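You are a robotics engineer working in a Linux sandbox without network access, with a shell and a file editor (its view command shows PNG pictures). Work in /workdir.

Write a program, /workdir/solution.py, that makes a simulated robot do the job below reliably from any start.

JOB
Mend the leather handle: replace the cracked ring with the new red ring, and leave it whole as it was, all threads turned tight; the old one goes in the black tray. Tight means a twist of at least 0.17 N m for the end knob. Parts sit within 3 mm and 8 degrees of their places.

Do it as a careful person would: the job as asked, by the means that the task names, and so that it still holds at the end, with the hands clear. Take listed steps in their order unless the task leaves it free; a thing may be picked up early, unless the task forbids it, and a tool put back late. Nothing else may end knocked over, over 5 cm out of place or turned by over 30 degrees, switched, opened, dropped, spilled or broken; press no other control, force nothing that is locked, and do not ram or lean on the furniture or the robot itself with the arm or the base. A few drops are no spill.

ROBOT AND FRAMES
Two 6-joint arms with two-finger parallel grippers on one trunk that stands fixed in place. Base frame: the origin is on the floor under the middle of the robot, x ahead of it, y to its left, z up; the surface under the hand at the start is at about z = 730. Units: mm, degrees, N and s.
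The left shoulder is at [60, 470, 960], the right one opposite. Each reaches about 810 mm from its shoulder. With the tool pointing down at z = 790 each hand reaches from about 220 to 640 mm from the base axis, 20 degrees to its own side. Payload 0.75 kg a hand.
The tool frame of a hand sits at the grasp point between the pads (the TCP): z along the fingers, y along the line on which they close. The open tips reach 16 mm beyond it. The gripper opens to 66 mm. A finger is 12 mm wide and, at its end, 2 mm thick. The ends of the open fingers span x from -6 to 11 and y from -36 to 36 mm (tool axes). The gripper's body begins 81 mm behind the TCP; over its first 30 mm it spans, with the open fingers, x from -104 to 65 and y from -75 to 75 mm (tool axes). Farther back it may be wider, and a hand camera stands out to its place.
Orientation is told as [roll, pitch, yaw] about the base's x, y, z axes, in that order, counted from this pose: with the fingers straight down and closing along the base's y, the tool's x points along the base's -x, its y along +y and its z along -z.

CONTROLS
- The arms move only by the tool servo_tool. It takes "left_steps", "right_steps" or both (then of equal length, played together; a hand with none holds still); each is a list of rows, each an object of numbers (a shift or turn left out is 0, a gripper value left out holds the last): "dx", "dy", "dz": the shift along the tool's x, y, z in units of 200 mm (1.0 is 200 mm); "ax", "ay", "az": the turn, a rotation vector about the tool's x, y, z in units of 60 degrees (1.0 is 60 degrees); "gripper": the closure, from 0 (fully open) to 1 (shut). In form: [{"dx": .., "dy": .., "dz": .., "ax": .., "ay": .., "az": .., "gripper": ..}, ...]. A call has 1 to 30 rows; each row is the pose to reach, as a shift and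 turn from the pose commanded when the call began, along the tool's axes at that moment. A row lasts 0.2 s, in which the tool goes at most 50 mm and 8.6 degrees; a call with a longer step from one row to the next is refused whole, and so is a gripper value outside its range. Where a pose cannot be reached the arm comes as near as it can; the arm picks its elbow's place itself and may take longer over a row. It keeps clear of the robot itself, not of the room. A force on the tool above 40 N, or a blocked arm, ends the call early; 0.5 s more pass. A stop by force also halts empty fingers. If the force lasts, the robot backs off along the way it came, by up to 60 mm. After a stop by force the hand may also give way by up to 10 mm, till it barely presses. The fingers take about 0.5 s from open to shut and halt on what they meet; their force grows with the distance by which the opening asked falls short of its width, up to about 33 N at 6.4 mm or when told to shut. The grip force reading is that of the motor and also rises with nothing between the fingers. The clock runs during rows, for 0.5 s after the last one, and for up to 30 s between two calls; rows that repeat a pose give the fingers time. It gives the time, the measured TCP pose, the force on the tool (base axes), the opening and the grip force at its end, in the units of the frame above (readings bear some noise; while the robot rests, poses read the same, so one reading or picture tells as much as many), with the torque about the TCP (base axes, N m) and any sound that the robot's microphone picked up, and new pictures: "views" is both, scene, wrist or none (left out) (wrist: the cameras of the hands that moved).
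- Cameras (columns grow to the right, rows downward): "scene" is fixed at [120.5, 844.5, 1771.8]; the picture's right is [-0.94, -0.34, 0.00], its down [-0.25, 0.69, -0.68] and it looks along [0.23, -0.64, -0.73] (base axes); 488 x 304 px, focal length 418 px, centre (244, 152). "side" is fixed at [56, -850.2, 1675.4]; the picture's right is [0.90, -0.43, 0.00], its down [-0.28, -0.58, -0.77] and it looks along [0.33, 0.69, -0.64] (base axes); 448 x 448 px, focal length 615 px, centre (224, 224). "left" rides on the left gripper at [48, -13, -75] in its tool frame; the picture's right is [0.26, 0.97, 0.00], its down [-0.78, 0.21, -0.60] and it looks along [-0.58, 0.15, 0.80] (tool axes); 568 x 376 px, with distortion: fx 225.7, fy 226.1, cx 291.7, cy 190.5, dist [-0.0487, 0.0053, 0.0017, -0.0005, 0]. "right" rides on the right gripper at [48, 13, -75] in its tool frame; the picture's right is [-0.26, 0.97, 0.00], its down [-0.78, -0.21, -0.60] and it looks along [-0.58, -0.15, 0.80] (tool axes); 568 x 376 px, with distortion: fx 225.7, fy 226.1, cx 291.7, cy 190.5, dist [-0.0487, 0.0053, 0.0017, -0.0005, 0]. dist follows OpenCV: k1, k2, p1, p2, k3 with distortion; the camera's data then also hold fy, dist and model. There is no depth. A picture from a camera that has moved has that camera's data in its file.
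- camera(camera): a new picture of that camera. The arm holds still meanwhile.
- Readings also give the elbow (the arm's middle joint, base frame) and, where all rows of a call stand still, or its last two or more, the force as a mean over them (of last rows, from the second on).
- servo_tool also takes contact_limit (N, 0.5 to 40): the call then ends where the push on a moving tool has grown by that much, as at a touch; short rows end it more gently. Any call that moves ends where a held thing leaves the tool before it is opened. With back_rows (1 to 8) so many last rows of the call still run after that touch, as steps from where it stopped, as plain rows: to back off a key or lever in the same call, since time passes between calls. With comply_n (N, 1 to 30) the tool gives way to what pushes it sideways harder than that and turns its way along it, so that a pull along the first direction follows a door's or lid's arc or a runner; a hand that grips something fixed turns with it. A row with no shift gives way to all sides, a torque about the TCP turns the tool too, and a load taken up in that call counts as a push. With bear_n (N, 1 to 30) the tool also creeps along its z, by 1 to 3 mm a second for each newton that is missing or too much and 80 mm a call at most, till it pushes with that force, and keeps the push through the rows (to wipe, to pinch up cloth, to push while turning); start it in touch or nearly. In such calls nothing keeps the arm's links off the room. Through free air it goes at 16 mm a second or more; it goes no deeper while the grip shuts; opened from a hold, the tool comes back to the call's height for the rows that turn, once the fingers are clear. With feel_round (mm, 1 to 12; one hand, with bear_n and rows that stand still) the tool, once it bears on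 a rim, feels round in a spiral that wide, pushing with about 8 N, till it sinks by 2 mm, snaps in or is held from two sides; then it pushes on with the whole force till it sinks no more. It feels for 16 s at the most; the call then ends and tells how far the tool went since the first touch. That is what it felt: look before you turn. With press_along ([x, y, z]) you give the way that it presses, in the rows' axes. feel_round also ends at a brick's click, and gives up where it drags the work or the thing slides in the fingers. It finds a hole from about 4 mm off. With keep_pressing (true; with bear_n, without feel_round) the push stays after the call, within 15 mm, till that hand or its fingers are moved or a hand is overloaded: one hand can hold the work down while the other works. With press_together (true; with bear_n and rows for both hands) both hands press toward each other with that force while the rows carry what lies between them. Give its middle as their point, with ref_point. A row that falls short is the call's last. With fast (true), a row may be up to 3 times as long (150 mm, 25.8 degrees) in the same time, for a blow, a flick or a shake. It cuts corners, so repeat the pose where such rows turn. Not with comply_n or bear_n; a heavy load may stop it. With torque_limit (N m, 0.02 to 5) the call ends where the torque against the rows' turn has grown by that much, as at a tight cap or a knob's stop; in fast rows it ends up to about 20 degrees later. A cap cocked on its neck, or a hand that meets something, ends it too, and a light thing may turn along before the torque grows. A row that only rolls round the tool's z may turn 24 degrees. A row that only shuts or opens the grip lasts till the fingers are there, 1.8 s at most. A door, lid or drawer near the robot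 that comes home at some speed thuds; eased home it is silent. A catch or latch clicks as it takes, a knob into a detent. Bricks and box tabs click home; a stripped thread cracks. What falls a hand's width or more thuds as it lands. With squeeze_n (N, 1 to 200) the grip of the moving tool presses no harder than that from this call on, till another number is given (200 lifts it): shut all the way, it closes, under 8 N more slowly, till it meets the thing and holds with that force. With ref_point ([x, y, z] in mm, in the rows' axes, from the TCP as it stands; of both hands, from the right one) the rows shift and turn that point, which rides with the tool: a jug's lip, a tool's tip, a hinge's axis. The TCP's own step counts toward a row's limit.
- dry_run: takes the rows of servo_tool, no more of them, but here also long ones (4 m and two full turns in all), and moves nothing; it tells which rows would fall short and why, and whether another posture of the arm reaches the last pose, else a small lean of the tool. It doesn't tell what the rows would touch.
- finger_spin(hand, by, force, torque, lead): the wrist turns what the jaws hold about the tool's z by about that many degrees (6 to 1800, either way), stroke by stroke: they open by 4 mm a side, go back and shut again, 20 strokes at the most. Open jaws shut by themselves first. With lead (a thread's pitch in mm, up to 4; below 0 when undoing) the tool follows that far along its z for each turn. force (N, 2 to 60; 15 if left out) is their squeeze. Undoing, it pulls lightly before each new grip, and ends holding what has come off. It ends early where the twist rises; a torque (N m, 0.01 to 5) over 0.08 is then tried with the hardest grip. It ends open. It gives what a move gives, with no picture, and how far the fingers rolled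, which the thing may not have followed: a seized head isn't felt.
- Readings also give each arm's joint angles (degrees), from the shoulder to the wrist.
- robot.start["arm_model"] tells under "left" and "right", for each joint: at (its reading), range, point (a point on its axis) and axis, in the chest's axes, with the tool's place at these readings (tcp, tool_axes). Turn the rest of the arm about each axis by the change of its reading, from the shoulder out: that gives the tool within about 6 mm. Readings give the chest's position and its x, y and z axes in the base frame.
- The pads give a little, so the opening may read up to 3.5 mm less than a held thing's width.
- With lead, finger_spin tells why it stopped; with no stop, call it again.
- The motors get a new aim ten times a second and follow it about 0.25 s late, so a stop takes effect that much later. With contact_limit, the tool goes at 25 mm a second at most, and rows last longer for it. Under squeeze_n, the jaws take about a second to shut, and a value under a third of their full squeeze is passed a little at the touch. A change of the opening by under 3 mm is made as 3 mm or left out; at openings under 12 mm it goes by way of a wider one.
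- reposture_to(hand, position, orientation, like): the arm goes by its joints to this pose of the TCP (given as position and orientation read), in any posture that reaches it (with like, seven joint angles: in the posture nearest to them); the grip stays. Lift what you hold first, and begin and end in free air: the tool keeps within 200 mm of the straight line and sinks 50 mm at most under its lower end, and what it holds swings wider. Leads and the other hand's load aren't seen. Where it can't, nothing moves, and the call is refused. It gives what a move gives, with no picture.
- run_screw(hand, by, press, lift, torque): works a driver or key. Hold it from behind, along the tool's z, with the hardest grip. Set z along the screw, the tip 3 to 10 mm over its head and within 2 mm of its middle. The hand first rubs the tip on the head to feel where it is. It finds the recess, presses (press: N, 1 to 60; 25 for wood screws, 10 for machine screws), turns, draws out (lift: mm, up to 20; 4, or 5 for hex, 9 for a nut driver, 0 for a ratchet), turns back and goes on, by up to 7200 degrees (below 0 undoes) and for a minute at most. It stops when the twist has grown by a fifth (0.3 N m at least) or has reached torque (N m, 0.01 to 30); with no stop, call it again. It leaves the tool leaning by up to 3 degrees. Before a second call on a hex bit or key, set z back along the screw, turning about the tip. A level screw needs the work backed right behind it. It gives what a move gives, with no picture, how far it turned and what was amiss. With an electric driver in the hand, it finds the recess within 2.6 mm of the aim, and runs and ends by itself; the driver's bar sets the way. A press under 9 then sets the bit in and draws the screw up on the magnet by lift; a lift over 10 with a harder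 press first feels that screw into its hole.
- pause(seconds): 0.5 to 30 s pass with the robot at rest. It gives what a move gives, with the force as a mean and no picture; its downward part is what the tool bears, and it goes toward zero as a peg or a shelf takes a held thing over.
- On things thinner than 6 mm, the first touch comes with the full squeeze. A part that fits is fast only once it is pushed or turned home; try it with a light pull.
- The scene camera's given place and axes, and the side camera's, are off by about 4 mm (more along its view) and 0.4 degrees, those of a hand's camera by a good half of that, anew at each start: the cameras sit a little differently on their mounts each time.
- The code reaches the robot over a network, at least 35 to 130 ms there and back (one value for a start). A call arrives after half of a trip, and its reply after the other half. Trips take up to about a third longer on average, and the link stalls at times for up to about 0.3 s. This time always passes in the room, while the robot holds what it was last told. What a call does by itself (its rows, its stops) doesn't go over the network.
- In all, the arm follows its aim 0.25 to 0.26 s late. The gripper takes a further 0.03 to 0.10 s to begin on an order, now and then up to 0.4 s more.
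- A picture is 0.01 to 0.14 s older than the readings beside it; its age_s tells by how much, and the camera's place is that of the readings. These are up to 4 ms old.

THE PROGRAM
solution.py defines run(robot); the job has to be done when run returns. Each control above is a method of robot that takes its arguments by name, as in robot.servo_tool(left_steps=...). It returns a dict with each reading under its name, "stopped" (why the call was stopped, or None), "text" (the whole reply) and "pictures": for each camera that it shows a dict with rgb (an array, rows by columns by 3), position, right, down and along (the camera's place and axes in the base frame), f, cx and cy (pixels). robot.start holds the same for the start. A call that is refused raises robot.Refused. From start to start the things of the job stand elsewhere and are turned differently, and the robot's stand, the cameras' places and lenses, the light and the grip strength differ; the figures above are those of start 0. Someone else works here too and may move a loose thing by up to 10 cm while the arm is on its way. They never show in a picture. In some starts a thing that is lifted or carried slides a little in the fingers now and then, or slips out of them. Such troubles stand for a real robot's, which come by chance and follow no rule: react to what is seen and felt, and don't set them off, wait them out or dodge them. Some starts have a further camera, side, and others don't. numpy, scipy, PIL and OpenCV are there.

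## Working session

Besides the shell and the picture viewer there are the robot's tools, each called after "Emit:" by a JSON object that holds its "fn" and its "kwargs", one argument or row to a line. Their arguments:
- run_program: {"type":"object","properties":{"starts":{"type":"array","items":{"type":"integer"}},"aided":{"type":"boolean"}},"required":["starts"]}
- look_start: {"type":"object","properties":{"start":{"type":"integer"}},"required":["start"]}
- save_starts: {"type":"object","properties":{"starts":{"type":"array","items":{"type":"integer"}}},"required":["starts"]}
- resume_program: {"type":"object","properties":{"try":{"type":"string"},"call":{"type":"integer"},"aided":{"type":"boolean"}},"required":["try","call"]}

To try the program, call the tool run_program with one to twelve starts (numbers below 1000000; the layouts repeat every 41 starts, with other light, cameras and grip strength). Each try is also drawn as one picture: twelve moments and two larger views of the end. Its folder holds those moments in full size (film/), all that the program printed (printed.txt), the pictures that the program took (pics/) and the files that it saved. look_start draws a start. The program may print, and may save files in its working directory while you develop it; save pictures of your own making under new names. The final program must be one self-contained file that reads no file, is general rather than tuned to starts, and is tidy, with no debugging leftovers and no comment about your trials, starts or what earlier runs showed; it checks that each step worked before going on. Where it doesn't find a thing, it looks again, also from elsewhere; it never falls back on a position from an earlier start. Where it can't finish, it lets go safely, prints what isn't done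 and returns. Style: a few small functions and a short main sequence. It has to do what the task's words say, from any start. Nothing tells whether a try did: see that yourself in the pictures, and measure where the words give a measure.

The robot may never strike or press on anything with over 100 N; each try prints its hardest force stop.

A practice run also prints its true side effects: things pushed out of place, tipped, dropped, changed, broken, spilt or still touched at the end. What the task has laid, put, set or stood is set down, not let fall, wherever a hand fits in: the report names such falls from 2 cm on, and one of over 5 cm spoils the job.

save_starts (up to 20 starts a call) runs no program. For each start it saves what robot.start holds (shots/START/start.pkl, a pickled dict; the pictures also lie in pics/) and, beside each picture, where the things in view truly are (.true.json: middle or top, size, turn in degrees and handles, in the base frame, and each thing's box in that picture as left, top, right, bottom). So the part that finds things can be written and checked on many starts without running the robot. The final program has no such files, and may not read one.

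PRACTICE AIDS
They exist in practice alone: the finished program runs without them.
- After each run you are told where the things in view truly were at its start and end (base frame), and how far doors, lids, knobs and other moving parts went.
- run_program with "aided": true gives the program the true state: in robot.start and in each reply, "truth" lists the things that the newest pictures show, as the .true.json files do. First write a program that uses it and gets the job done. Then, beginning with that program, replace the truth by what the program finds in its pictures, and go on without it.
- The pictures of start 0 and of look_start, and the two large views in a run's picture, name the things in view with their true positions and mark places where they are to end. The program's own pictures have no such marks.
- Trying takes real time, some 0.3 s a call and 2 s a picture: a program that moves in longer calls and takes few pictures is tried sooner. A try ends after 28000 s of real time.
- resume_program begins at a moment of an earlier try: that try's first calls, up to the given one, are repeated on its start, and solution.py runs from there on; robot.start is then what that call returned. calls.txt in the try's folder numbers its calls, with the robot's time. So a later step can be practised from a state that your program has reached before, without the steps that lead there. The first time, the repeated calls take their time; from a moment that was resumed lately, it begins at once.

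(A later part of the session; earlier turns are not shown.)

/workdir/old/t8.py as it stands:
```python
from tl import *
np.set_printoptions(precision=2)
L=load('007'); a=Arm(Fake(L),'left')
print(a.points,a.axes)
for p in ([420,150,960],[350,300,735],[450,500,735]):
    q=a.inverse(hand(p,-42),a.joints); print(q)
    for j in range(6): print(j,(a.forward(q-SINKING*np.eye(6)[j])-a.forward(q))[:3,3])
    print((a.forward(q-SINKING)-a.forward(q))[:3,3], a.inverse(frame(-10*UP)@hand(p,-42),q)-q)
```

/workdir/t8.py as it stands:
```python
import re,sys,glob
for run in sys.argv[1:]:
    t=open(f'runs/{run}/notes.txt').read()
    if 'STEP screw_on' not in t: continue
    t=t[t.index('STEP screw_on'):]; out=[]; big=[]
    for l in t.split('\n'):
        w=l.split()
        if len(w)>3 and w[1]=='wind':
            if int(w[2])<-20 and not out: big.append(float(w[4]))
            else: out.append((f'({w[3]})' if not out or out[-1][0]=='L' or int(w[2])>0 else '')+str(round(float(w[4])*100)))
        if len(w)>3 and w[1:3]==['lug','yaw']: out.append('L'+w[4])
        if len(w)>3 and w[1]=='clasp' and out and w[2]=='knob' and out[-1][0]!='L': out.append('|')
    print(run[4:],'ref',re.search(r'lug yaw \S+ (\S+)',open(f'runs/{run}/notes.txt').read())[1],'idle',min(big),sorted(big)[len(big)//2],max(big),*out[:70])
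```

Emit:
{"fn": "run_program", "kwargs": {
  "starts": [82,125,128,93,94,96,97,99,101,114,115,90],
  "aided": true
}}

```text
start 82: the program ran to its end; ended at 1303 s after 681 calls; force stops 0; side effects: none; picture: runs/024_start82/film.png
truly, at the start (base frame, mm): handle vice middle [486.0, 67.0, 825.0], turned -98.0 degrees; brown ring middle [485.0, 67.0, 801.0], turned -98.0 degrees; cream ring middle [485.0, 67.0, 815.0], turned -98.0 degrees; red ring middle [439.0, 333.0, 741.0], turned -68.0 degrees; cream ring middle [485.0, 67.0, 843.0], turned -98.0 degrees; green ring middle [485.0, 67.0, 857.0], turned -98.0 degrees; cream ring middle [485.0, 67.0, 871.0], turned -98.0 degrees; brown ring middle [485.0, 67.0, 885.0], turned -98.0 degrees; ferrule middle [485.0, 67.0, 897.0], turned -98.0 degrees; strap lug middle [483.0, 57.0, 906.0], turned -98.0 degrees; end knob middle [485.0, 67.0, 921.0], turned -98.0 degrees; cracked ring middle [485.0, 67.0, 829.0], turned -98.0 degrees; black tray top [471.0, -238.0, 734.0], turned -87.0 degrees; black tray middle [471.0, -238.0, 737.0], turned -87.0 degrees
truly, at the end (base frame, mm): handle vice middle [485.0, 67.0, 825.0], turned -99.0 degrees; brown ring middle [484.0, 67.0, 801.0], turned -95.0 degrees; cream ring middle [484.0, 67.0, 815.0], turned -95.0 degrees; red ring middle [484.0, 67.0, 829.0], turned -61.0 degrees; cream ring middle [484.0, 67.0, 843.0], turned -115.0 degrees; green ring middle [484.0, 67.0, 857.0], turned -47.0 degrees; cream ring middle [483.0, 67.0, 871.0], turned -78.0 degrees; brown ring middle [484.0, 67.0, 885.0], turned -151.0 degrees; ferrule middle [484.0, 67.0, 897.0], turned -75.0 degrees; strap lug middle [482.0, 57.0, 906.0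], turned -99.0 degrees; end knob middle [484.0, 67.0, 921.0], turned -99.0 degrees; cracked ring middle [471.0, -243.0, 741.0], turned -17.0 degrees; black tray top [471.0, -238.0, 734.0], turned -87.0 degrees
screw on the knob: a part slipped out of the fingers
The handle is mended.

start 125: the program ran to its end; ended at 1234 s after 627 calls; force stops 0; side effects: none; picture: runs/024_start125/film.png
truly, at the start (base frame, mm): handle vice middle [505.0, 116.0, 825.0], turned -101.0 degrees; brown ring middle [504.0, 116.0, 801.0], turned -101.0 degrees; cream ring middle [504.0, 116.0, 815.0], turned -101.0 degrees; red ring middle [469.0, 394.0, 741.0], turned -100.0 degrees; cream ring middle [504.0, 116.0, 843.0], turned -101.0 degrees; green ring middle [504.0, 116.0, 857.0], turned -101.0 degrees; cream ring middle [504.0, 116.0, 871.0], turned -101.0 degrees; brown ring middle [504.0, 116.0, 885.0], turned -101.0 degrees; ferrule middle [504.0, 116.0, 897.0], turned -101.0 degrees; strap lug middle [502.0, 106.0, 906.0], turned -101.0 degrees; end knob middle [504.0, 116.0, 921.0], turned -101.0 degrees; cracked ring middle [504.0, 116.0, 829.0], turned -101.0 degrees; black tray top [468.0, -189.0, 734.0], turned -90.0 degrees; black tray middle [468.0, -189.0, 737.0], turned -90.0 degrees; spares tray middle [469.0, 394.0, 737.0], turned -100.0 degrees
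truly, at the end (base frame, mm): handle vice middle [505.0, 116.0, 825.0], turned -101.0 degrees; brown ring middle [504.0, 116.0, 801.0], turned -101.0 degrees; cream ring middle [504.0, 116.0, 815.0], turned -101.0 degrees; red ring middle [504.0, 116.0, 829.0], turned -104.0 degrees; cream ring middle [504.0, 117.0, 843.0], turned -112.0 degrees; green ring middle [504.0, 117.0, 857.0], turned -40.0 degrees; cream ring middle [504.0, 117.0, 871.0], turned -72.0 degrees; brown ring middle [504.0, 117.0, 885.0], turned -160.0 degrees; ferrule middle [504.0, 117.0, 897.0], turned -110.0 degrees; strap lug middle [502.0, 107.0, 906.0], turned -101.0 degrees; end knob middle [504.0, 116.0, 921.0], turned -129.0 degrees; cracked ring middle [476.0, -183.0, 741.0], turned -157.0 degrees; black tray top [468.0, -189.0, 734.0], turned -90.0 degrees
The handle is mended.

start 128: the program ran to its end; ended at 1182 s after 607 calls; force stops 0; side effects: none; picture: runs/024_start128/film.png
truly, at the start (base frame, mm): handle vice middle [432.0, 18.0, 825.0], turned -87.0 degrees; brown ring middle [431.0, 18.0, 801.0], turned -87.0 degrees; cream ring middle [431.0, 18.0, 815.0], turned -87.0 degrees; red ring middle [373.0, 303.0, 741.0], turned -66.0 degrees; cream ring middle [431.0, 18.0, 843.0], turned -87.0 degrees; green ring middle [431.0, 18.0, 857.0], turned -87.0 degrees; cream ring middle [431.0, 18.0, 871.0], turned -87.0 degrees; brown ring middle [431.0, 18.0, 885.0], turned -87.0 degrees; ferrule middle [431.0, 18.0, 897.0], turned -87.0 degrees; strap lug middle [431.0, 8.0, 906.0], turned -87.0 degrees; end knob middle [431.0, 18.0, 921.0], turned -87.0 degrees; cracked ring middle [431.0, 18.0, 829.0], turned -87.0 degrees;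 black tray top [437.0, -288.0, 734.0], turned -77.0 degrees; black tray middle [437.0, -288.0, 737.0], turned -77.0 degrees; spares tray middle [373.0, 303.0, 737.0], turned -66.0 degrees; leaflet middle [717.0, -97.0, 863.0], turned -84.0 degrees
truly, at the end (base frame, mm): handle vice middle [430.0, 18.0, 825.0], turned -88.0 degrees; brown ring middle [429.0, 18.0, 801.0], turned -88.0 degrees; cream ring middle [429.0, 18.0, 815.0], turned -88.0 degrees; red ring middle [429.0, 18.0, 829.0], turned -47.0 degrees; cream ring middle [429.0, 19.0, 843.0], turned -78.0 degrees; green ring middle [429.0, 18.0, 857.0], turned -29.0 degrees; cream ring middle [429.0, 19.0, 871.0], turned -88.0 degrees; brown ring middle [429.0, 18.0, 885.0], turned -88.0 degrees; ferrule middle [429.0, 19.0, 897.0], turned -97.0 degrees; strap lug middle [429.0, 8.0, 906.0], turned -88.0 degrees; end knob middle [429.0, 18.0, 921.0], turned -126.0 degrees; cracked ring middle [447.0, -286.0, 741.0], turned -85.0 degrees; black tray top [437.0, -288.0, 734.0], turned -77.0 degrees
The handle is mended.

start 93: the program ran to its end; ended at 1214 s after 622 calls; force stops 0; side effects: none; picture: runs/024_start93/film.png
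truly, at the start (base frame, mm): handle vice middle [478.0, 78.0, 825.0], turned -96.0 degrees; brown ring middle [477.0, 78.0, 801.0], turned -96.0 degrees; cream ring middle [477.0, 78.0, 815.0], turned -96.0 degrees; red ring middle [414.0, 328.0, 741.0], turned -97.0 degrees; cream ring middle [477.0, 78.0, 843.0], turned -96.0 degrees; green ring middle [477.0, 78.0, 857.0], turned -96.0 degrees; cream ring middle [477.0, 78.0, 871.0], turned -96.0 degrees; brown ring middle [477.0, 78.0, 885.0], turned -96.0 degrees; ferrule middle [477.0, 78.0, 897.0], turned -96.0 degrees; strap lug middle [476.0, 68.0, 906.0], turned -96.0 degrees; end knob middle [477.0, 78.0, 921.0], turned -96.0 degrees; cracked ring middle [477.0, 78.0, 829.0], turned -96.0 degrees; black tray top [475.0, -234.0, 734.0], turned -95.0 degrees; black tray middle [475.0, -234.0, 737.0], turned -95.0 degrees; spares tray middle [414.0, 328.0, 737.0], turned -97.0 degrees
truly, at the end (base frame, mm): handle vice middle [476.0, 77.0, 825.0], turned -98.0 degrees; brown ring middle [475.0, 78.0, 801.0], turned -98.0 degrees; cream ring middle [475.0, 78.0, 815.0], turned -98.0 degrees; red ring middle [475.0, 78.0, 829.0], turned -87.0 degrees; cream ring middle [475.0, 78.0, 843.0], turned -100.0 degrees; green ring middle [475.0, 78.0, 857.0], turned -100.0 degrees; cream ring middle [475.0, 78.0, 871.0], turned -24.0 degrees; brown ring middle [475.0, 78.0, 885.0], turned -104.0 degrees; ferrule middle [475.0, 78.0, 897.0], turned -98.0 degrees; strap lug middle [474.0, 68.0, 906.0], turned -95.0 degrees; end knob middle [475.0, 78.0, 921.0], turned -172.0 degrees; cracked ring middle [485.0, -235.0, 741.0], turned -28.0 degrees; black tray top [475.0, -234.0, 734.0], turned -95.0 degrees
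The handle is mended.

start 94: the program ran to its end; ended at 1290 s after 677 calls; force stops 0; side effects: none; picture: runs/024_start94/film.png
truly, at the start (base frame, mm): handle vice middle [491.0, 78.0, 825.0], turned -92.0 degrees; brown ring middle [490.0, 78.0, 801.0], turned -92.0 degrees; cream ring middle [490.0, 78.0, 815.0], turned -92.0 degrees; red ring middle [480.0, 333.0, 741.0], turned -82.0 degrees; cream ring middle [490.0, 78.0, 843.0], turned -92.0 degrees; green ring middle [490.0, 78.0, 857.0], turned -92.0 degrees; cream ring middle [490.0, 78.0, 871.0], turned -92.0 degrees; brown ring middle [490.0, 78.0, 885.0], turned -92.0 degrees; ferrule middle [490.0, 78.0, 897.0], turned -92.0 degrees; strap lug middle [489.0, 68.0, 906.0], turned -92.0 degrees; end knob middle [490.0, 78.0, 921.0], turned -92.0 degrees; cracked ring middle [490.0, 78.0, 829.0], turned -92.0 degrees; black tray top [476.0, -240.0, 734.0], turned -97.0 degrees; black tray middle [476.0, -240.0, 737.0], turned -97.0 degrees
truly, at the end (base frame, mm): handle vice middle [488.0, 76.0, 825.0], turned -95.0 degrees; brown ring middle [487.0, 76.0, 801.0], turned -95.0 degrees; cream ring middle [487.0, 76.0, 815.0], turned -95.0 degrees; red ring middle [487.0, 76.0, 829.0], turned -76.0 degrees; cream ring middle [487.0, 76.0, 843.0], turned 3.0 degrees; green ring middle [487.0, 77.0, 857.0], turned -68.0 degrees; cream ring middle [487.0, 76.0, 871.0], turned -37.0 degrees; brown ring middle [487.0, 76.0, 885.0], turned -94.0 degrees; ferrule middle [487.0, 76.0, 897.0], turned -94.0 degrees; strap lug middle [486.0, 66.0, 906.0], turned -96.0 degrees; end knob middle [487.0, 76.0, 921.0], turned -153.0 degrees; cracked ring middle [486.0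, -227.0, 741.0], turned -44.0 degrees; black tray top [476.0, -240.0, 734.0], turned -97.0 degrees
The handle is mended.

start 96: the program ran to its end; ended at 1321 s after 661 calls; force stops 0; side effects: none; picture: runs/024_start96/film.png
truly, at the start (base frame, mm): handle vice middle [481.0, 76.0, 825.0], turned -85.0 degrees; brown ring middle [480.0, 76.0, 801.0], turned -85.0 degrees; cream ring middle [480.0, 76.0, 815.0], turned -85.0 degrees; red ring middle [424.0, 346.0, 741.0], turned -86.0 degrees; cream ring middle [480.0, 76.0, 843.0], turned -85.0 degrees; green ring middle [480.0, 76.0, 857.0], turned -85.0 degrees; cream ring middle [480.0, 76.0, 871.0], turned -85.0 degrees; brown ring middle [480.0, 76.0, 885.0], turned -85.0 degrees; ferrule middle [480.0, 76.0, 897.0], turned -85.0 degrees; strap lug middle [481.0, 65.0, 906.0], turned -85.0 degrees; end knob middle [480.0, 76.0, 921.0], turned -85.0 degrees; cracked ring middle [480.0, 76.0, 829.0], turned -85.0 degrees; black tray top [486.0, -235.0, 734.0], turned -88.0 degrees; spares tray middle [424.0, 346.0, 737.0], turned -86.0 degrees; black tray middle [486.0, -235.0, 737.0], turned -88.0 degrees
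truly, at the end (base frame, mm): handle vice middle [477.0, 74.0, 825.0], turned -88.0 degrees; brown ring middle [476.0, 74.0, 801.0], turned -88.0 degrees; cream ring middle [476.0, 74.0, 815.0], turned -88.0 degrees; red ring middle [476.0, 74.0, 829.0], turned -80.0 degrees; cream ring middle [476.0, 74.0, 843.0], turned -115.0 degrees; green ring middle [476.0, 74.0, 857.0], turned -85.0 degrees; cream ring middle [475.0, 74.0, 871.0], turned -84.0 degrees; brown ring middle [475.0, 74.0, 885.0], turned -34.0 degrees; ferrule middle [476.0, 74.0, 897.0], turned -76.0 degrees; strap lug middle [476.0, 64.0, 906.0], turned -89.0 degrees; end knob middle [476.0, 74.0, 921.0], turned -111.0 degrees; cracked ring middle [494.0, -228.0, 741.0], turned -17.0 degrees; black tray top [486.0, -235.0, 734.0], turned -88.0 degrees
The handle is mended.

start 97: the program ran to its end; ended at 1177 s after 579 calls; force stops 0; side effects: none; picture: runs/024_start97/film.png
truly, at the start (base frame, mm): handle vice middle [442.0, 79.0, 825.0], turned -87.0 degrees; brown ring middle [441.0, 79.0, 801.0], turned -87.0 degrees; cream ring middle [441.0, 79.0, 815.0], turned -87.0 degrees; red ring middle [385.0, 362.0, 741.0], turned -104.0 degrees; cream ring middle [441.0, 79.0, 843.0], turned -87.0 degrees; green ring middle [441.0, 79.0, 857.0], turned -87.0 degrees; cream ring middle [441.0, 79.0, 871.0], turned -87.0 degrees; brown ring middle [441.0, 79.0, 885.0], turned -87.0 degrees; ferrule middle [441.0, 79.0, 897.0], turned -87.0 degrees; strap lug middle [442.0, 68.0, 906.0], turned -87.0 degrees; end knob middle [441.0, 79.0, 921.0], turned -87.0 degrees; cracked ring middle [441.0, 79.0, 829.0], turned -87.0 degrees; black tray top [430.0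, -236.0, 734.0], turned -92.0 degrees; black tray middle [430.0, -236.0, 737.0], turned -92.0 degrees; spares tray middle [385.0, 362.0, 737.0], turned -104.0 degrees
truly, at the end (base frame, mm): handle vice middle [442.0, 80.0, 825.0], turned -86.0 degrees; brown ring middle [441.0, 80.0, 801.0], turned -87.0 degrees; cream ring middle [441.0, 80.0, 815.0], turned -87.0 degrees; red ring middle [441.0, 80.0, 829.0], turned -131.0 degrees; cream ring middle [441.0, 80.0, 843.0], turned -16.0 degrees; green ring middle [441.0, 80.0, 857.0], turned -18.0 degrees; cream ring middle [441.0, 80.0, 871.0], turned -55.0 degrees; brown ring middle [441.0, 80.0, 885.0], turned -59.0 degrees; ferrule middle [441.0, 80.0, 897.0], turned -87.0 degrees; strap lug middle [442.0, 70.0, 906.0], turned -86.0 degrees; end knob middle [441.0, 80.0, 921.0], turned 155.0 degrees; cracked ring middle [438.0, -239.0, 741.0], turned -148.0 degrees; black tray top [430.0, -236.0, 734.0], turned -92.0 degrees; spares tray middle [385.0, 362.0, 737.0], turned -104.0 degrees
The handle is mended.

start 99: the program ran to its end; ended at 1194 s after 591 calls; force stops 0; side effects: none; picture: runs/024_start99/film.png
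truly, at the start (base frame, mm): handle vice middle [533.0, 174.0, 825.0], turned -90.0 degrees; brown ring middle [532.0, 174.0, 801.0], turned -90.0 degrees; cream ring middle [532.0, 174.0, 815.0], turned -90.0 degrees; red ring middle [512.0, 431.0, 741.0], turned -88.0 degrees; cream ring middle [532.0, 174.0, 843.0], turned -90.0 degrees; green ring middle [532.0, 174.0, 857.0], turned -90.0 degrees; cream ring middle [532.0, 174.0, 871.0], turned -90.0 degrees; brown ring middle [532.0, 174.0, 885.0], turned -90.0 degrees; ferrule middle [532.0, 174.0, 897.0], turned -90.0 degrees; strap lug middle [531.0, 164.0, 906.0], turned -90.0 degrees; end knob middle [532.0, 174.0, 921.0], turned -90.0 degrees; cracked ring middle [532.0, 174.0, 829.0], turned -90.0 degrees; black tray top [518.0, -130.0, 734.0], turned -88.0 degrees; black tray middle [518.0, -130.0, 737.0], turned -88.0 degrees; spares tray middle [512.0, 431.0, 737.0], turned -88.0 degrees
truly, at the end (base frame, mm): handle vice middle [532.0, 174.0, 825.0], turned -90.0 degrees; brown ring middle [531.0, 174.0, 801.0], turned -90.0 degrees; cream ring middle [530.0, 175.0, 815.0], turned -90.0 degrees; red ring middle [531.0, 175.0, 829.0], turned -115.0 degrees; cream ring middle [530.0, 175.0, 843.0], turned -92.0 degrees; green ring middle [531.0, 175.0, 857.0], turned -33.0 degrees; cream ring middle [531.0, 175.0, 871.0], turned -66.0 degrees; brown ring middle [531.0, 175.0, 885.0], turned -96.0 degrees; ferrule middle [531.0, 175.0, 897.0], turned -96.0 degrees; strap lug middle [530.0, 165.0, 906.0], turned -92.0 degrees; end knob middle [531.0, 174.0, 921.0], turned -88.0 degrees; cracked ring middle [525.0, -133.0, 741.0], turned -94.0 degrees; black tray top [518.0, -130.0, 734.0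], turned -88.0 degrees
The handle is mended.

start 101: the program ran to its end; ended at 1176 s after 566 calls; force stops 0; side effects: none; picture: runs/024_start101/film.png
truly, at the start (base frame, mm): handle vice middle [520.0, 221.0, 825.0], turned -94.0 degrees; brown ring middle [519.0, 221.0, 801.0], turned -94.0 degrees; cream ring middle [519.0, 221.0, 815.0], turned -94.0 degrees; red ring middle [459.0, 493.0, 741.0], turned -115.0 degrees; cream ring middle [519.0, 221.0, 843.0], turned -94.0 degrees; green ring middle [519.0, 221.0, 857.0], turned -94.0 degrees; cream ring middle [519.0, 221.0, 871.0], turned -94.0 degrees; brown ring middle [519.0, 221.0, 885.0], turned -94.0 degrees; ferrule middle [519.0, 221.0, 897.0], turned -94.0 degrees; strap lug middle [519.0, 210.0, 906.0], turned -94.0 degrees; end knob middle [519.0, 221.0, 921.0], turned -94.0 degrees; cracked ring middle [519.0, 221.0, 829.0], turned -94.0 degrees; black tray top [535.0, -95.0, 734.0], turned -98.0 degrees; black tray middle [535.0, -95.0, 737.0], turned -98.0 degrees
truly, at the end (base frame, mm): handle vice middle [520.0, 221.0, 825.0], turned -94.0 degrees; brown ring middle [519.0, 221.0, 801.0], turned -94.0 degrees; cream ring middle [519.0, 221.0, 815.0], turned -94.0 degrees; red ring middle [519.0, 221.0, 829.0], turned -147.0 degrees; cream ring middle [518.0, 221.0, 843.0], turned -101.0 degrees; green ring middle [518.0, 221.0, 857.0], turned -86.0 degrees; cream ring middle [519.0, 221.0, 871.0], turned -98.0 degrees; brown ring middle [518.0, 221.0, 885.0], turned 62.0 degrees; ferrule middle [518.0, 221.0, 897.0], turned -76.0 degrees; strap lug middle [518.0, 211.0, 906.0], turned -91.0 degrees; end knob middle [519.0, 221.0, 921.0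], turned 37.0 degrees; cracked ring middle [546.0, -81.0, 741.0], turned -111.0 degrees; black tray top [535.0, -95.0, 734.0], turned -98.0 degrees; spares tray middle [459.0, 493.0, 737.0], turned -115.0 degrees
The handle is mended.

start 114: the program ran to its end; ended at 1168 s after 545 calls; force stops 0; side effects: none; picture: runs/024_start114/film.png
truly, at the start (base frame, mm): handle vice middle [492.0, 166.0, 825.0], turned -90.0 degrees; brown ring middle [491.0, 166.0, 801.0], turned -90.0 degrees; cream ring middle [491.0, 166.0, 815.0], turned -90.0 degrees; red ring middle [402.0, 439.0, 741.0], turned -84.0 degrees; cream ring middle [491.0, 166.0, 843.0], turned -90.0 degrees; green ring middle [491.0, 166.0, 857.0], turned -90.0 degrees; cream ring middle [491.0, 166.0, 871.0], turned -90.0 degrees; brown ring middle [491.0, 166.0, 885.0], turned -90.0 degrees; ferrule middle [491.0, 166.0, 897.0], turned -90.0 degrees; strap lug middle [491.0, 155.0, 906.0], turned -90.0 degrees; end knob middle [491.0, 166.0, 921.0], turned -90.0 degrees; cracked ring middle [491.0, 166.0, 829.0], turned -90.0 degrees; black tray top [513.0, -135.0, 734.0], turned -83.0 degrees; spares tray middle [402.0, 439.0, 737.0], turned -84.0 degrees; black tray middle [513.0, -135.0, 737.0], turned -83.0 degrees
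truly, at the end (base frame, mm): handle vice middle [492.0, 166.0, 825.0], turned -90.0 degrees; brown ring middle [490.0, 166.0, 801.0], turned -90.0 degrees; cream ring middle [490.0, 166.0, 815.0], turned -90.0 degrees; red ring middle [490.0, 166.0, 829.0], turned -109.0 degrees; cream ring middle [490.0, 166.0, 843.0], turned -87.0 degrees; green ring middle [491.0, 166.0, 857.0], turned -88.0 degrees; cream ring middle [490.0, 166.0, 871.0], turned 2.0 degrees; brown ring middle [490.0, 166.0, 885.0], turned -148.0 degrees; ferrule middle [490.0, 166.0, 897.0], turned -62.0 degrees; strap lug middle [491.0, 156.0, 906.0], turned -89.0 degrees; end knob middle [491.0, 166.0, 921.0], turned -56.0 degrees; cracked ring middle [523.0, -127.0, 741.0], turned -53.0 degrees; black tray top [513.0, -135.0, 734.0], turned -83.0 degrees; spares tray middle [402.0, 439.0, 737.0], turned -84.0 degrees
The handle is mended.

start 115: the program ran to its end; ended at 1122 s after 549 calls; force stops 0; side effects: none; picture: runs/024_start115/film.png
truly, at the start (base frame, mm): handle vice middle [521.0, 209.0, 825.0], turned -87.0 degrees; brown ring middle [520.0, 209.0, 801.0], turned -87.0 degrees; cream ring middle [520.0, 209.0, 815.0], turned -87.0 degrees; red ring middle [528.0, 507.0, 741.0], turned -110.0 degrees; cream ring middle [520.0, 209.0, 843.0], turned -87.0 degrees; green ring middle [520.0, 209.0, 857.0], turned -87.0 degrees; cream ring middle [520.0, 209.0, 871.0], turned -87.0 degrees; brown ring middle [520.0, 209.0, 885.0], turned -87.0 degrees; ferrule middle [520.0, 209.0, 897.0], turned -87.0 degrees; strap lug middle [521.0, 199.0, 906.0], turned -87.0 degrees; end knob middle [520.0, 209.0, 921.0], turned -87.0 degrees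; cracked ring middle [520.0, 209.0, 829.0], turned -87.0 degrees; black tray top [553.0, -88.0, 734.0], turned -88.0 degrees; spares tray middle [528.0, 507.0, 737.0], turned -110.0 degrees; black tray middle [553.0, -88.0, 737.0], turned -88.0 degrees
truly, at the end (base frame, mm): handle vice middle [521.0, 210.0, 825.0], turned -87.0 degrees; brown ring middle [519.0, 210.0, 801.0], turned -87.0 degrees; cream ring middle [519.0, 210.0, 815.0], turned -87.0 degrees; red ring middle [519.0, 210.0, 829.0], turned -143.0 degrees; cream ring middle [519.0, 210.0, 843.0], turned -87.0 degrees; green ring middle [519.0, 209.0, 857.0], turned -78.0 degrees; cream ring middle [519.0, 210.0, 871.0], turned -88.0 degrees; brown ring middle [519.0, 210.0, 885.0], turned -88.0 degrees; ferrule middle [519.0, 209.0, 897.0], turned -147.0 degrees; strap lug middle [520.0, 199.0, 906.0], turned -85.0 degrees; end knob middle [520.0, 210.0, 921.0], turned -21.0 degrees; cracked ring middle [572.0, -79.0, 741.0], turned -128.0 degrees; black tray top [553.0, -88.0, 734.0], turned -88.0 degrees
The handle is mended.

start 90: the program ran to its end; ended at 1089 s after 520 calls; force stops 0; side effects: none; picture: runs/024_start90/film.png
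truly, at the start (base frame, mm): handle vice middle [456.0, 114.0, 825.0], turned -101.0 degrees; brown ring middle [455.0, 115.0, 801.0], turned -101.0 degrees; cream ring middle [455.0, 115.0, 815.0], turned -101.0 degrees; red ring middle [362.0, 410.0, 741.0], turned -84.0 degrees; cream ring middle [455.0, 115.0, 843.0], turned -101.0 degrees; green ring middle [455.0, 115.0, 857.0], turned -101.0 degrees; cream ring middle [455.0, 115.0, 871.0], turned -101.0 degrees; brown ring middle [455.0, 115.0, 885.0], turned -101.0 degrees; ferrule middle [455.0, 115.0, 897.0], turned -101.0 degrees; strap lug middle [453.0, 104.0, 906.0], turned -101.0 degrees; end knob middle [455.0, 115.0, 921.0], turned -101.0 degrees; cracked ring middle [455.0, 115.0, 829.0], turned -101.0 degrees; black tray top [415.0, -183.0, 734.0], turned -91.0 degrees; black tray middle [415.0, -183.0, 737.0], turned -91.0 degrees
truly, at the end (base frame, mm): handle vice middle [456.0, 115.0, 825.0], turned -101.0 degrees; brown ring middle [455.0, 115.0, 801.0], turned -101.0 degrees; cream ring middle [455.0, 115.0, 815.0], turned -101.0 degrees; red ring middle [454.0, 115.0, 829.0], turned -112.0 degrees; cream ring middle [454.0, 115.0, 843.0], turned -99.0 degrees; green ring middle [454.0, 115.0, 857.0], turned -11.0 degrees; cream ring middle [454.0, 115.0, 871.0], turned -72.0 degrees; brown ring middle [454.0, 115.0, 885.0], turned -161.0 degrees; ferrule middle [454.0, 115.0, 897.0], turned -74.0 degrees; strap lug middle [452.0, 105.0, 906.0], turned -100.0 degrees; end knob middle [455.0, 115.0, 921.0], turned -10.0 degrees; cracked ring middle [420.0, -185.0, 741.0], turned -147.0 degrees; black tray top [415.0, -183.0, 734.0], turned -91.0 degrees; spares tray middle [362.0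, 410.0, 737.0], turned -84.0 degrees
The handle is mended.
```

```bash
cd /workdir && cat mk.sh && bash mk.sh final && wc solution.py && python3 t8.py $(ls runs | grep ^024_) | tail -30
```

```text
if [ "$1" = final ]; then cat p1.py p2.py p3.py | grep -v '# DEV' > solution.py; else cat p1.py p2.py p3.py dev.py > solution.py; fi
python3 - <<'P'
import symtable,builtins,re
src=open('solution.py').read(); top=symtable.symtable(src,'s','exec'); G={s.get_name() for s in top.get_symbols() if s.is_assigned() or s.is_imported() or s.is_namespace()}|set(dir(builtins))
def walk(t):
    for s in t.get_symbols():
        if s.is_global() and s.is_referenced() and s.get_name() not in G: print('UNDEFINED',s.get_name(),'in',t.get_name())
    for c in t.get_children(): walk(c)
walk(top)
for n in sorted(G-set(dir(builtins)))+re.findall(r'    def (\w+)',src):
    if len(re.findall(r'\b'+n+r'\b',src))<2 and n[:2]!='__': print('unused',n)
exec(src,{})
P
UNDEFINED scored in top
 1330  8386 65662 solution.py
start101 ref -1.4 idle 0.03 0.07 0.11 L-10.7 L-10.3 L1.2 (52)6 11 8 10 10 6 7 7 10 6 8 9 10 6 4 8 6 6 6 7 4 7 10 9 17 16 29 31 24 28 20 14 20 | 18 30 34 37 L0.5
start114 ref -0.9 idle 0.02 0.06 0.1 L-6.1 L-5.8 L2.5 (52)3 0 0 0 2 3 1 5 8 7 10 6 3 8 12 12 14 11 19 23 31 33 L-1.1
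start115 ref -1.2 idle 0.0 0.05 0.12 L-5.1 L-5.6 L2.1 (53)7 6 2 5 6 7 5 2 6 8 7 6 2 3 6 8 6 13 23 20 15 30 41 L0.1
start125 ref -2.1 idle -0.03 0.02 0.1 (60)-3 L8.6 L9.7 L-0.8 (51)-6 11 8 3 4 13 6 10 2 23 25 28 34 L-0.5
start128 ref -0.4 idle -0.04 -0.0 0.04 (1440)3 | 4 | -6 | 3 | 2 | 2 | 11 | 0 13 | 2 -4 | -6 | -3 | -8 | -1 | -1 | -2 L-0.1 (51)-4 -6 -1 -1 5 13 8 27 14 33 L-0.6
start82 ref -0.9 idle -0.03 -0.01 -0.0 (1440)8 | -8 | -2 | 3 | -2 | 0 | -1 | -6 | 5 | -3 | -1 | -2 | 9 | 3 5 | 0 L-0.6 (52)14 8 14 12 21 14 22 21 24 31 L-0.5
start90 ref -1.2 idle 0.01 0.07 0.09 L-5.9 L-5.9 L1.6 (52)3 -1 8 5 7 6 9 8 13 15 21 25 33 31 38 L-1.1
start93 ref -0.9 idle -0.04 0.03 0.16 (568)-3 4 | 11 | -4 | 3 | -1 L-12.4 L-12.5 L2.8 (52)5 1 4 1 1 -5 0 -1 4 7 11 7 21 20 23 27 33 L1.8
start94 ref -1.4 idle 0.02 0.04 0.07 (1440)5 | 6 | 2 | -1 | 1 | 2 | 0 | 1 | 0 | 0 | -4 | 11 | 1 | 15 | -6 2 L-0.9 (51)4 -8 9 2 5 7 6 10 20 9 27 24 35 L-1.6
start96 ref -1.1 idle -0.06 0.04 0.11 (60)13 L-12.2 L-12.7 L3.5 (52)2 14 11 19 25 16 20 10 23 35 34 L3.0 (59)1 L3.2 L2.2 L-2.1 (51)5 -1 4 14 13 13 13 34 33 L-3.6
start97 ref -1.1 idle 0.01 0.06 0.08 L-11.4 L-11.7 L-0.2 (52)1 8 9 4 10 9 9 11 6 5 7 9 12 6 9 5 8 1 11 11 9 10 7 4 | 7 9 5 8 9 7 6 5 2 10 15 13 25 21 25 36 27 43 L-0.9
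start99 ref -0.4 idle -0.0 0.03 0.05 (1440)-2 | 1 | 6 | 4 | 13 | -2 6 | 8 | 4 | 6 | 11 | 7 L-0.7 (52)2 4 5 -1 1 4 10 16 19 20 10 11 31 36 L-1.5
```

```bash
cd /workdir && sed -n 1,420p solution.py
```

```text
"""Mend the stacked leather handle: swap the cracked ring for the red one and close it up again."""
from contextlib import suppress

import cv2
import numpy as np
from numpy.linalg import inv, norm
from scipy.ndimage import gaussian_filter1d
from scipy.optimize import least_squares
from scipy.spatial.transform import Rotation


class Trouble(Exception):
    """A step could not be done."""


# ---------------------------------------------------------------- geometry (mm, degrees)

AHEAD, LEFT, UP = np.eye(3)
TABLE = 730.0
CRUISE = TABLE + 222


def turn(vector):
    return cv2.Rodrigues(np.radians(vector))[0]


def angles(matrix):
    return np.degrees(cv2.Rodrigues(np.array(matrix[:3, :3]))[0].ravel())


def frame(place=(0, 0, 0), axes=np.eye(3)):
    pose = np.eye(4)
    pose[:3, :3], pose[:3, 3] = axes, place
    return pose


def posed(place, yaw=0.0, lean=0.0):
    """A pose that faces along yaw, with its top leaning back."""
    return frame(place, turn(yaw * UP) @ turn(-lean * LEFT))


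def raised(pose, height):
    return frame(height * UP) @ pose


def aloft(pose):
    return raised(pose, max(0, CRUISE - pose[2, 3]))


def apply(pose, points):
    return np.asarray(points) @ pose[:3, :3].T + pose[:3, 3]


def heading(vector):
    return np.degrees(np.arctan2(vector[1], vector[0]))


def tilt(pose):
    return np.degrees(np.arccos(np.clip(pose[2, 2], -1, 1)))


def wrap(angle):
    return (angle + 180) % 360 - 180


def squared(axes):
    left, _, right = np.linalg.svd(np.transpose(axes))
    return left @ right


def steps(a, b, shift, swing):
    """How many steps of at most that shift and swing lie between two poses."""
    return max(norm((b - a)[:3, 3]) / shift, norm(angles(b @ inv(a))) / swing)


def between(a, b, share):
    return frame(a[:3, 3] + share * (b - a)[:3, 3], turn(share * angles(b @ inv(a))) @ a[:3, :3])


def ease(count):
    return (1 - np.cos(np.linspace(0, np.pi, int(1.5 * count) + 3)[1:])) / 2


# ---------------------------------------------------------------- arms

JOINTS = [0, 1, 3, 4, 5, 6]
TIPS = frame((3.8, 0, 16), np.diag([-1.0, 1, -1]))  # hand frame in the tool frame: between the tips, z up the fingers
FRICTION = np.array([0.22, 0.72, 0.42, 0.13, 0.03, 0.2])  # how far a moving joint trails its command
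RUN_UP = np.array([0.45, 0.3, 0.4, -0.8, -0.7, 0.6])  # joint travel that takes up the backlash


class Arm:
    """One arm. Its poses are those of the hand frame, corrected by the calibrated joint offsets."""

    def __init__(self, robot, side):
        self.robot, self.side, self.load, self.stopped = robot, side, None, None
        model, shot = robot.start["arm_model"][side], robot.start["pictures"][side]
        chest = frame(robot.start["chest position"], squared(robot.start["chest axes"]))
        self.home = np.array(model["at"])[JOINTS]
        self.points = apply(chest, model["point"])[JOINTS]
        self.axes = [axis / norm(axis) for axis in (model["axis"] @ chest[:3, :3].T)[JOINTS]]
        self.hand = chest @ frame(model["tcp"], squared(model["tool_axes"])) @ TIPS
        self.offset, self.origin = np.zeros(6), np.eye(4)
        self.read(robot.start)
        self.aim = posed(self.pose[:3, 3] + 4 * UP)
        self.sag = self.joints - self.inverse(self.aim, self.joints)
        self.mount = inv(self.pose) @ frame(shot["position"], squared([shot["right"], shot["down"], shot["along"]]))

    def shift(self, vector):
        """Correct where the whole arm is taken to stand."""
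        self.points = self.points + vector
        self.origin, self.hand, self.aim = frame(vector) @ np.array([self.origin, self.hand, self.aim])

    def chain(self, joints):
        pose, points, axes = np.eye(4), [], []
        for point, axis, angle in zip(self.points, self.axes, joints - self.home):
            spin = turn(axis * angle)
            pose = pose @ frame(point - spin @ point, spin)
            points.append(apply(pose, point))
            axes.append(pose[:3, :3] @ axis)
        return pose @ self.hand, np.array(points), np.array(axes)

    def forward(self, joints):
        return self.chain(joints)[0]

    def inverse(self, goal, joints):
        for _ in range(25):
            pose, points, axes = self.chain(joints)
            miss = np.r_[(goal - pose)[:3, 3], 3 * angles(goal @ inv(pose))]
            if np.abs(miss).max() < 0.01:
                return joints
            slope = np.c_[np.radians(np.cross(axes, pose[:3, 3] - points)), 3 * axes]
            step = np.linalg.solve(slope @ slope.T + 1e-3 * np.eye(6), slope @ miss)
            joints = joints + step * min(1, 20 / np.abs(step).max())
        raise Trouble(f"the {self.side} arm cannot reach {goal[:3, 3].round()}")

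    def bearing(self, place):
        return heading(place - self.points[1])

    def reaches(self, pose, stretch=0):
        """Whether the pose keeps elbow and wrist well away from straight and from their stops."""
        bearing = self.bearing(pose[:3, 3])
        if not 200 < norm(apply(pose, (3.8, 0, 216)) - self.points[1]) < 582 + stretch:
            return False
        try:
            joints = self.inverse(pose, np.array([-bearing, 30, 90, 0, 60, wrap(heading(pose[:3, 0]) - bearing)]))
        except Trouble:
            return False
        return joints[1] < 65 and abs(joints[3]) < 75 and 16 < joints[4] < 118 and abs(joints[5]) < 160

    def gets_to(self, pose, stretch=0):
        return self.reaches(pose, stretch) and self.reaches(aloft(pose), stretch)

    def read(self, reply):
        self.reply, self.width, self.push = reply, reply[self.side + "_width"], reply[self.side + "_contact_force"][2]
        roll, pitch, yaw = reply[self.side + "_orientation"]
        tool = posed(reply[self.side + "_position"], yaw, -pitch) @ frame(axes=turn(roll * AHEAD) @ TIPS[:3, :3])
        self.joints = self.inverse(self.origin @ tool @ TIPS, np.array(reply[self.side + "_joint angles"])[JOINTS])

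    @property
    def pose(self):
        return self.forward(self.joints + self.offset)

    @property
    def yaw(self):
        return heading(self.pose[:3, 0])

    @property
    def twist(self):
        """The torque about the vertical, reckoned from the wrist alone, which has the least friction."""
        return self.reply[self.side + "_ft_torque"] @ self.forward(self.joints)[:3, 2] / self.pose[2, 2]

    def relax(self):
        """After a call that has left the commanded pose unknown, command the one that holds the arm where it is."""
        self.aim = self.forward(self.joints - self.sag)
        position = (inv(self.origin) @ self.aim @ inv(TIPS))[:3, 3]
        orientation = Rotation.from_matrix(self.aim[:3, :3]).as_euler("xyz", degrees=True)
        with suppress(self.robot.Refused):
            self.read(self.robot.reposture_to(hand=self.side, position=position.tolist(), orientation=orientation.tolist(),
                                              like=list(self.reply[self.side + "_joint angles"])))

    def send(self, aims, width=None, **options):
        """Command the poses row by row, until they are through or a call is stopped."""
        rows, swing, empty = [], 25 if options.get("fast") else 8.4, min(17, self.width - 3)
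        for a, b in zip([self.aim] + aims, aims):
            rows += [between(a, b, share) for share in np.linspace(0, 1, int(steps(a, b, 48, swing)) + 2)[1:]]
        for first in range(0, len(rows), 30):
            call, back = [], TIPS @ inv(self.aim)
            for aim in rows[first:first + 30]:
                step = back @ aim @ inv(TIPS)
                values = [*step[:3, 3] / 200, *angles(step) / 60] + ([] if width is None else [1 - width / 66])
                call.append(dict(zip(("dx", "dy", "dz", "ax", "ay", "az", "gripper"), np.round(values, 7).tolist())))
            self.read(self.robot.servo_tool(**{self.side + "_steps": call}, **options))
            self.aim, self.stopped, short = aim, self.reply["stopped"], "out of reach" in self.reply["text"]
            if self.stopped or short or "bear_n" in options:
                self.relax()
            if short:
                raise Trouble(f"the {self.side} arm fell short of its goal")
            if width is None and self.width < empty:
                self.load = None
                raise Trouble("a part slipped out of the fingers")
            if self.stopped:
                return

    def play(self, path, free=True, **options):
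        """Follow joint angles, leading each joint by its friction. In free air, learn how the joints sag."""
        start, way, aims = self.pose, 0, []
        for last, joints in zip([self.joints + self.offset] + path, path):
            way = np.clip(0.6 * way + (joints - last) / 0.05, -1, 1)
            command = joints - self.offset - self.sag + FRICTION * way
            aims.append(self.forward(command))
        self.send(aims, **options)
        if free and not self.stopped:
            lag = self.joints - command
            sag = np.where(np.abs(way) == 1, lag + FRICTION * way, np.clip(self.sag, lag - FRICTION, lag + FRICTION))
            self.sag += (sag - self.sag) * min(0.9, 0.45 + steps(start, self.pose, 200, 90))

    def route(self, goals, pace, swing=8.0):
        """Joint angles along straight lines through the goals, turning the way that the wrist allows."""
        marks, path = [], [self.joints + self.offset]
        for pose in [self.pose] + goals:
            bearing = self.bearing(pose[:3, 3])
            marks.append(np.r_[pose[:3, 3], bearing + wrap(heading(pose[:3, 0]) - bearing), np.degrees(np.arcsin(pose[2, 0]))])
        for a, b in zip(marks, marks[1:]):
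            for share in ease(max(norm((b - a)[:3]) / pace, norm((b - a)[3:]) / swing)):
                *place, yaw, lean = a + share * (b - a)
                with suppress(Trouble):  # a stretch beyond reach is cut short
                    path.append(self.inverse(posed(place, yaw, lean), path[-1]))
        return path[1:-1] + [self.inverse(posed(place, yaw, lean), path[-1])]

    def move(self, goal, pace=40.0, swing=8.0, **options):
        self.play(self.route([goal], pace, swing), fast=swing > 8, **options)

    def settle(self, goal, tolerance=1.5, via=(), **options):
        """Come to rest at the goal, always from the same side of each joint's backlash."""
        *path, target = self.route([*via, goal], 44 if via else 25)
        path = [joints - RUN_UP * min(1, 2 / (len(path) - i)) for i, joints in enumerate(path)]
        for _ in range(6):
            self.play(path + [target - RUN_UP * share for share in (1, 0.55, 0.2, 0)], **options)
            if self.stopped:
                raise Trouble(f"the {self.side} hand met something")
            if norm((self.pose - goal)[:3, 3] * (1, 1, 0.7)) < tolerance or self.push > 12:
                return
            path, tolerance = [target - RUN_UP], tolerance * 1.1

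    def travel(self, goal, tolerance=4.0, **options):
        """Go to the goal; if it is not close by, pass over the top of the handle."""
        start, via = self.pose, []
        if norm((goal - start)[:2, 3]) > 30 or norm(angles(goal @ inv(start))) > 20:
            via = [aloft(pose) for pose in (start, goal) if pose[2, 3] < CRUISE - 8]
        self.settle(goal, tolerance, via, **options)

    def press(self, depth):
        """Sink gently by up to that depth; tell whether something stopped the hand."""
        goal = raised(self.pose, -depth)
        for _ in range(4):
            before = self.pose[2, 3]
            self.move(goal, 2.5, free=False, contact_limit=6)
            if not self.stopped or before - self.pose[2, 3] < 1:
                break
        return self.pose[2, 3] > goal[2, 3] + 2

    def feel(self, radius):
        """Bear down lightly and feel round for a hole."""
        down = (TIPS @ inv(self.forward(self.joints)) @ self.forward(self.route([raised(self.pose, -20)], 20)[-1] - self.offset) @ inv(TIPS))[:3, 3]
        self.send([self.aim] * 2, bear_n=5, feel_round=radius, press_along=(down / norm(down)).tolist())

    def rub(self, centre, radius):
        """Spiral round a pose a little too low to be reached, so that what is held sinks in where it can."""
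        spiral = np.interp(range(30), (0, 26, 29), (0, radius, 0)) * 1j ** (np.arange(30) / 2)
        self.play([self.inverse(frame((z.real, z.imag, 0)) @ centre, self.joints) for z in spiral], free=False)

    def grip(self, width):
        """Take any strain off the arm and set the opening."""
        self.load = None
        self.send([self.forward(self.joints - self.sag)] * 2, width)

    def look(self):
        return View(self, self.robot.camera(camera=self.side)["pictures"][self.side])


# ---------------------------------------------------------------- shapes
# A shape is a cloud of points that stands for its convex hull. A model lists (shape, shapes that may hide it).

def lathe(profile, centre=(0, 0), count=36):
    a = np.arange(count) * 2 * np.pi / count
    return np.vstack([np.c_[centre[0] + r * np.cos(a), centre[1] + r * np.sin(a), [z] * count] for r, z in profile])


def box(xs, ys, zs):
    return np.array([[x, y, z] for x in xs for y in ys for z in zs], float)


def disc(radius, height, bevel, centre=(0, 0), count=36):
    return lathe([(radius - bevel, 0), (radius, bevel), (radius, height - bevel), (radius - bevel, height)], centre, count)


def fingers(width, low, high, bulge=0.0):
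    return [np.vstack([box((-5.3 - 0.205 * z, 4.5 + 0.346 * z), side * (width / 2 + np.array([0.092 * z, 2.1 + 0.414 * z + bulge])), [z])
                       for z in (low, high)]) for side in (-1, 1)]


ROD_TOP, ROD_SHOULDER = 191.0, 175.0
DOME = lathe([(11.8, 1), (11.8, 11)] + [(10.9 * np.cos(a), 11 + 11 * np.sin(a)) for a in np.linspace(0.1, 1.5, 8)])
RIBS = lathe([(11.5, z) for z in range(2, 10)], count=90)
EYE = lathe([(6.55 + 2 * np.cos(a), 4 + 2 * np.sin(a)) for a in np.linspace(-1.5, 1.5, 7)], (23.9, 0))
EYEHOLE = lathe([(4.6, 4)], (23.9, 0))
NECK = box((9, 18), (-4, 4), (2, 6))
STEM = lathe([(15, 40), (15, 170), (12.5, 181)])
SCREW = box((-24, 24), (40, 54), (20, 36))
CROWN = np.vstack([DOME[DOME[:, 2] > 11] + 180 * UP, lathe([(11.3, 172.3), (11.3, 190)])])
HANDLE = [CROWN, NECK + 172 * UP, EYE + 172 * UP, STEM]
HEAD = 2 * [(CROWN, HANDLE[1:3]), (EYE + 172 * UP, HANDLE[:2])] + [(EYEHOLE + 172 * UP, HANDLE[:2])]
FOOT = [(box((-64.5, 64.5), (-49.5, 49.5), [15.2]), HANDLE + [SCREW])]
TRAY = [(np.vstack([disc(10, 14, 1.2, corner, 12) for corner in box((-50, 50), (-40, 40), [0])]), [])]


# ---------------------------------------------------------------- sight

CELL = 2.0
GRID = np.stack(np.meshgrid(np.arange(216, 800, CELL), np.arange(-520, 820, CELL), [TABLE], indexing="ij"), -1)[:, :, 0]


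class View:
    """A picture of a hand camera."""

    def __init__(self, arm, shot):
        self.arm, self.joints, self.width = arm, arm.joints, arm.width
        self.lens = np.array([[shot["f"], 0, shot["cx"]], [0, shot["fy"], shot["cy"]], [0, 0, 1]])
        self.rgb = cv2.GaussianBlur(cv2.undistort(np.float32(shot["rgb"]), self.lens, np.array(shot["dist"])), (0, 0), 0.6)
        tone = cv2.GaussianBlur(np.log(self.rgb + 40), (0, 0), 0.7)
        slope = (cv2.Sobel(tone, -1, 1, 0) + 1j * cv2.Sobel(tone, -1, 0, 1)) / 8
        self.grain = (slope ** 2).sum(2) / ((np.abs(slope) ** 2).sum(2) + 0.03 ** 2)
        self.hide_fingers()

    def hide_fingers(self):
        """Ignore the picture's border and what the fingers cover."""
        shapes = fingers(self.width, 0, 40) + fingers(self.width, 35, 70, 12)
        self.blind = np.pad(self.mask(shapes, self.hand)[4:-4, 4:-4], 4, constant_values=True)

    @property
    def hand(self):
        return self.arm.forward(self.joints + self.arm.offset)

    @property
    def camera(self):
        return self.hand @ self.arm.mount

    def project(self, points, pose=np.eye(4)):
        rays = apply(inv(self.camera) @ pose, points) @ self.lens.T
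        return np.clip(rays[..., :2] / np.maximum(rays[..., 2:], 1), -2000, 2000)

    def mask(self, shapes, pose):
        mask = np.zeros(self.rgb.shape[:2], np.uint8)
        for shape in shapes:
            cv2.fillConvexPoly(mask, cv2.convexHull(np.int32(self.project(shape, pose).round())), 1)
        return cv2.dilate(mask, np.ones((5, 5))) > 0

    def sample(self, image, pixels):
        return cv2.remap(np.float32(image), np.float32(pixels), None, cv2.INTER_LINEAR, borderMode=cv2.BORDER_REPLICATE)

    def tones(self, points):
        """Log colours at a grid of points, NaN where they are not seen."""
        pixels = self.project(points)
        return np.where(self.sample(self.blind, pixels)[..., None] > 0, np.nan, np.log(self.sample(self.rgb, pixels) + 8))

    def chart(self, points=GRID + 9 * UP):
        """Log colours relative to the bare table; by default of the whole table, as from above."""
        around = self.hand[:3, 3] * (1, 1, 0) + lathe([(r, TABLE) for r in range(30, 200, 10)])
        return self.tones(points) - np.nanpercentile(self.tones(around[None])[0], 75, axis=0)

    def tint(self, points):
        return np.median(np.nan_to_num(self.chart(points[None])[0]), axis=0)

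    def outline(self, model, pose):
        """Points of the model that lie on its outline, and the outline's normals in the picture."""
        points, normals = [np.zeros((1, 3))], [np.zeros((1, 2))]
        for shape, covers in model:
            pixels = self.project(shape, pose)
            a = cv2.convexHull(np.float32(pixels), returnPoints=False)[:, 0]
            b = np.roll(a, -1)
            sides = pixels[b] - pixels[a]
            run = np.r_[0, np.cumsum(norm(sides, axis=1))]
            if run[-1] < 2:
                continue
            share, side = np.modf(np.interp(np.arange(0, run[-1] - 1, 2.0), run, np.arange(len(run))))
            side, share = side.astype(int), share[:, None]
            spots = shape[a[side]] * (1 - share) + shape[b[side]] * share
            free = self.sample(self.mask(covers, pose), self.project(spots[None], pose))[0] == 0
            points.append(spots[free])
            normals.append((sides[side] / np.diff(run)[side, None] @ [[0, -1], [1, 0]])[free])
        return np.vstack(points), np.vstack(normals)

    def match(self, model, pose, span=0):
        """Slide the model's outline by up to span pixels; give how well it fits (up to 1) and the pose moved there."""
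        points, normals = self.outline(model, pose)
        pixels, size = np.int32(self.project(points, pose).round()), 2 * span + 1
        grain, clear = np.pad(self.grain * ~self.blind, span), np.pad(~self.blind, span)
        total, count = np.zeros((2, size, size))
        for (u, v), (nu, nv) in zip(pixels, normals):
            if 0 <= u < self.blind.shape[1] and 0 <= v < self.blind.shape[0]:
                total += (grain[v:v + size, u:u + size] * complex(nu, -nv) ** 2).real
                count += clear[v:v + size, u:u + size]
        _, score, _, best = cv2.minMaxLoc(total / np.maximum(count, 0.6 * len(points) + 1))
        middle, camera = apply(pose, model[0][0].mean(0)), self.camera
        ray = camera[:3, :3] @ inv(self.lens) @ [*(self.project(middle) + best - span), 1]
        return score, frame(camera[:3, 3] + ray * (middle[2] - camera[2, 3]) / ray[2] - middle) @ pose

    def support(self, pixels, ways):
        """How plainly the picture has edges across those ways (complex numbers) at the pixels, from -1 to 1."""
        grain = self.sample(np.dstack([self.grain.real, self.grain.imag]) * ~self.blind[..., None], pixels[None])[0] @ (1, 1j)
        return (grain * np.exp(-2j * np.angle(ways))).real

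    def encloses(self, model, pose):
        """How well the weakest quarter of the model's outline is borne out by the picture."""
        points, normals = self.outline(model, pose)
        ways = normals @ (1, 1j)
        quarters = (ways * np.exp(0.25j * np.pi * np.arange(8))[:, None]).real > 0.7
        return min(quarters @ self.support(self.project(points, pose), ways) / (quarters.sum(1) + 1))
```

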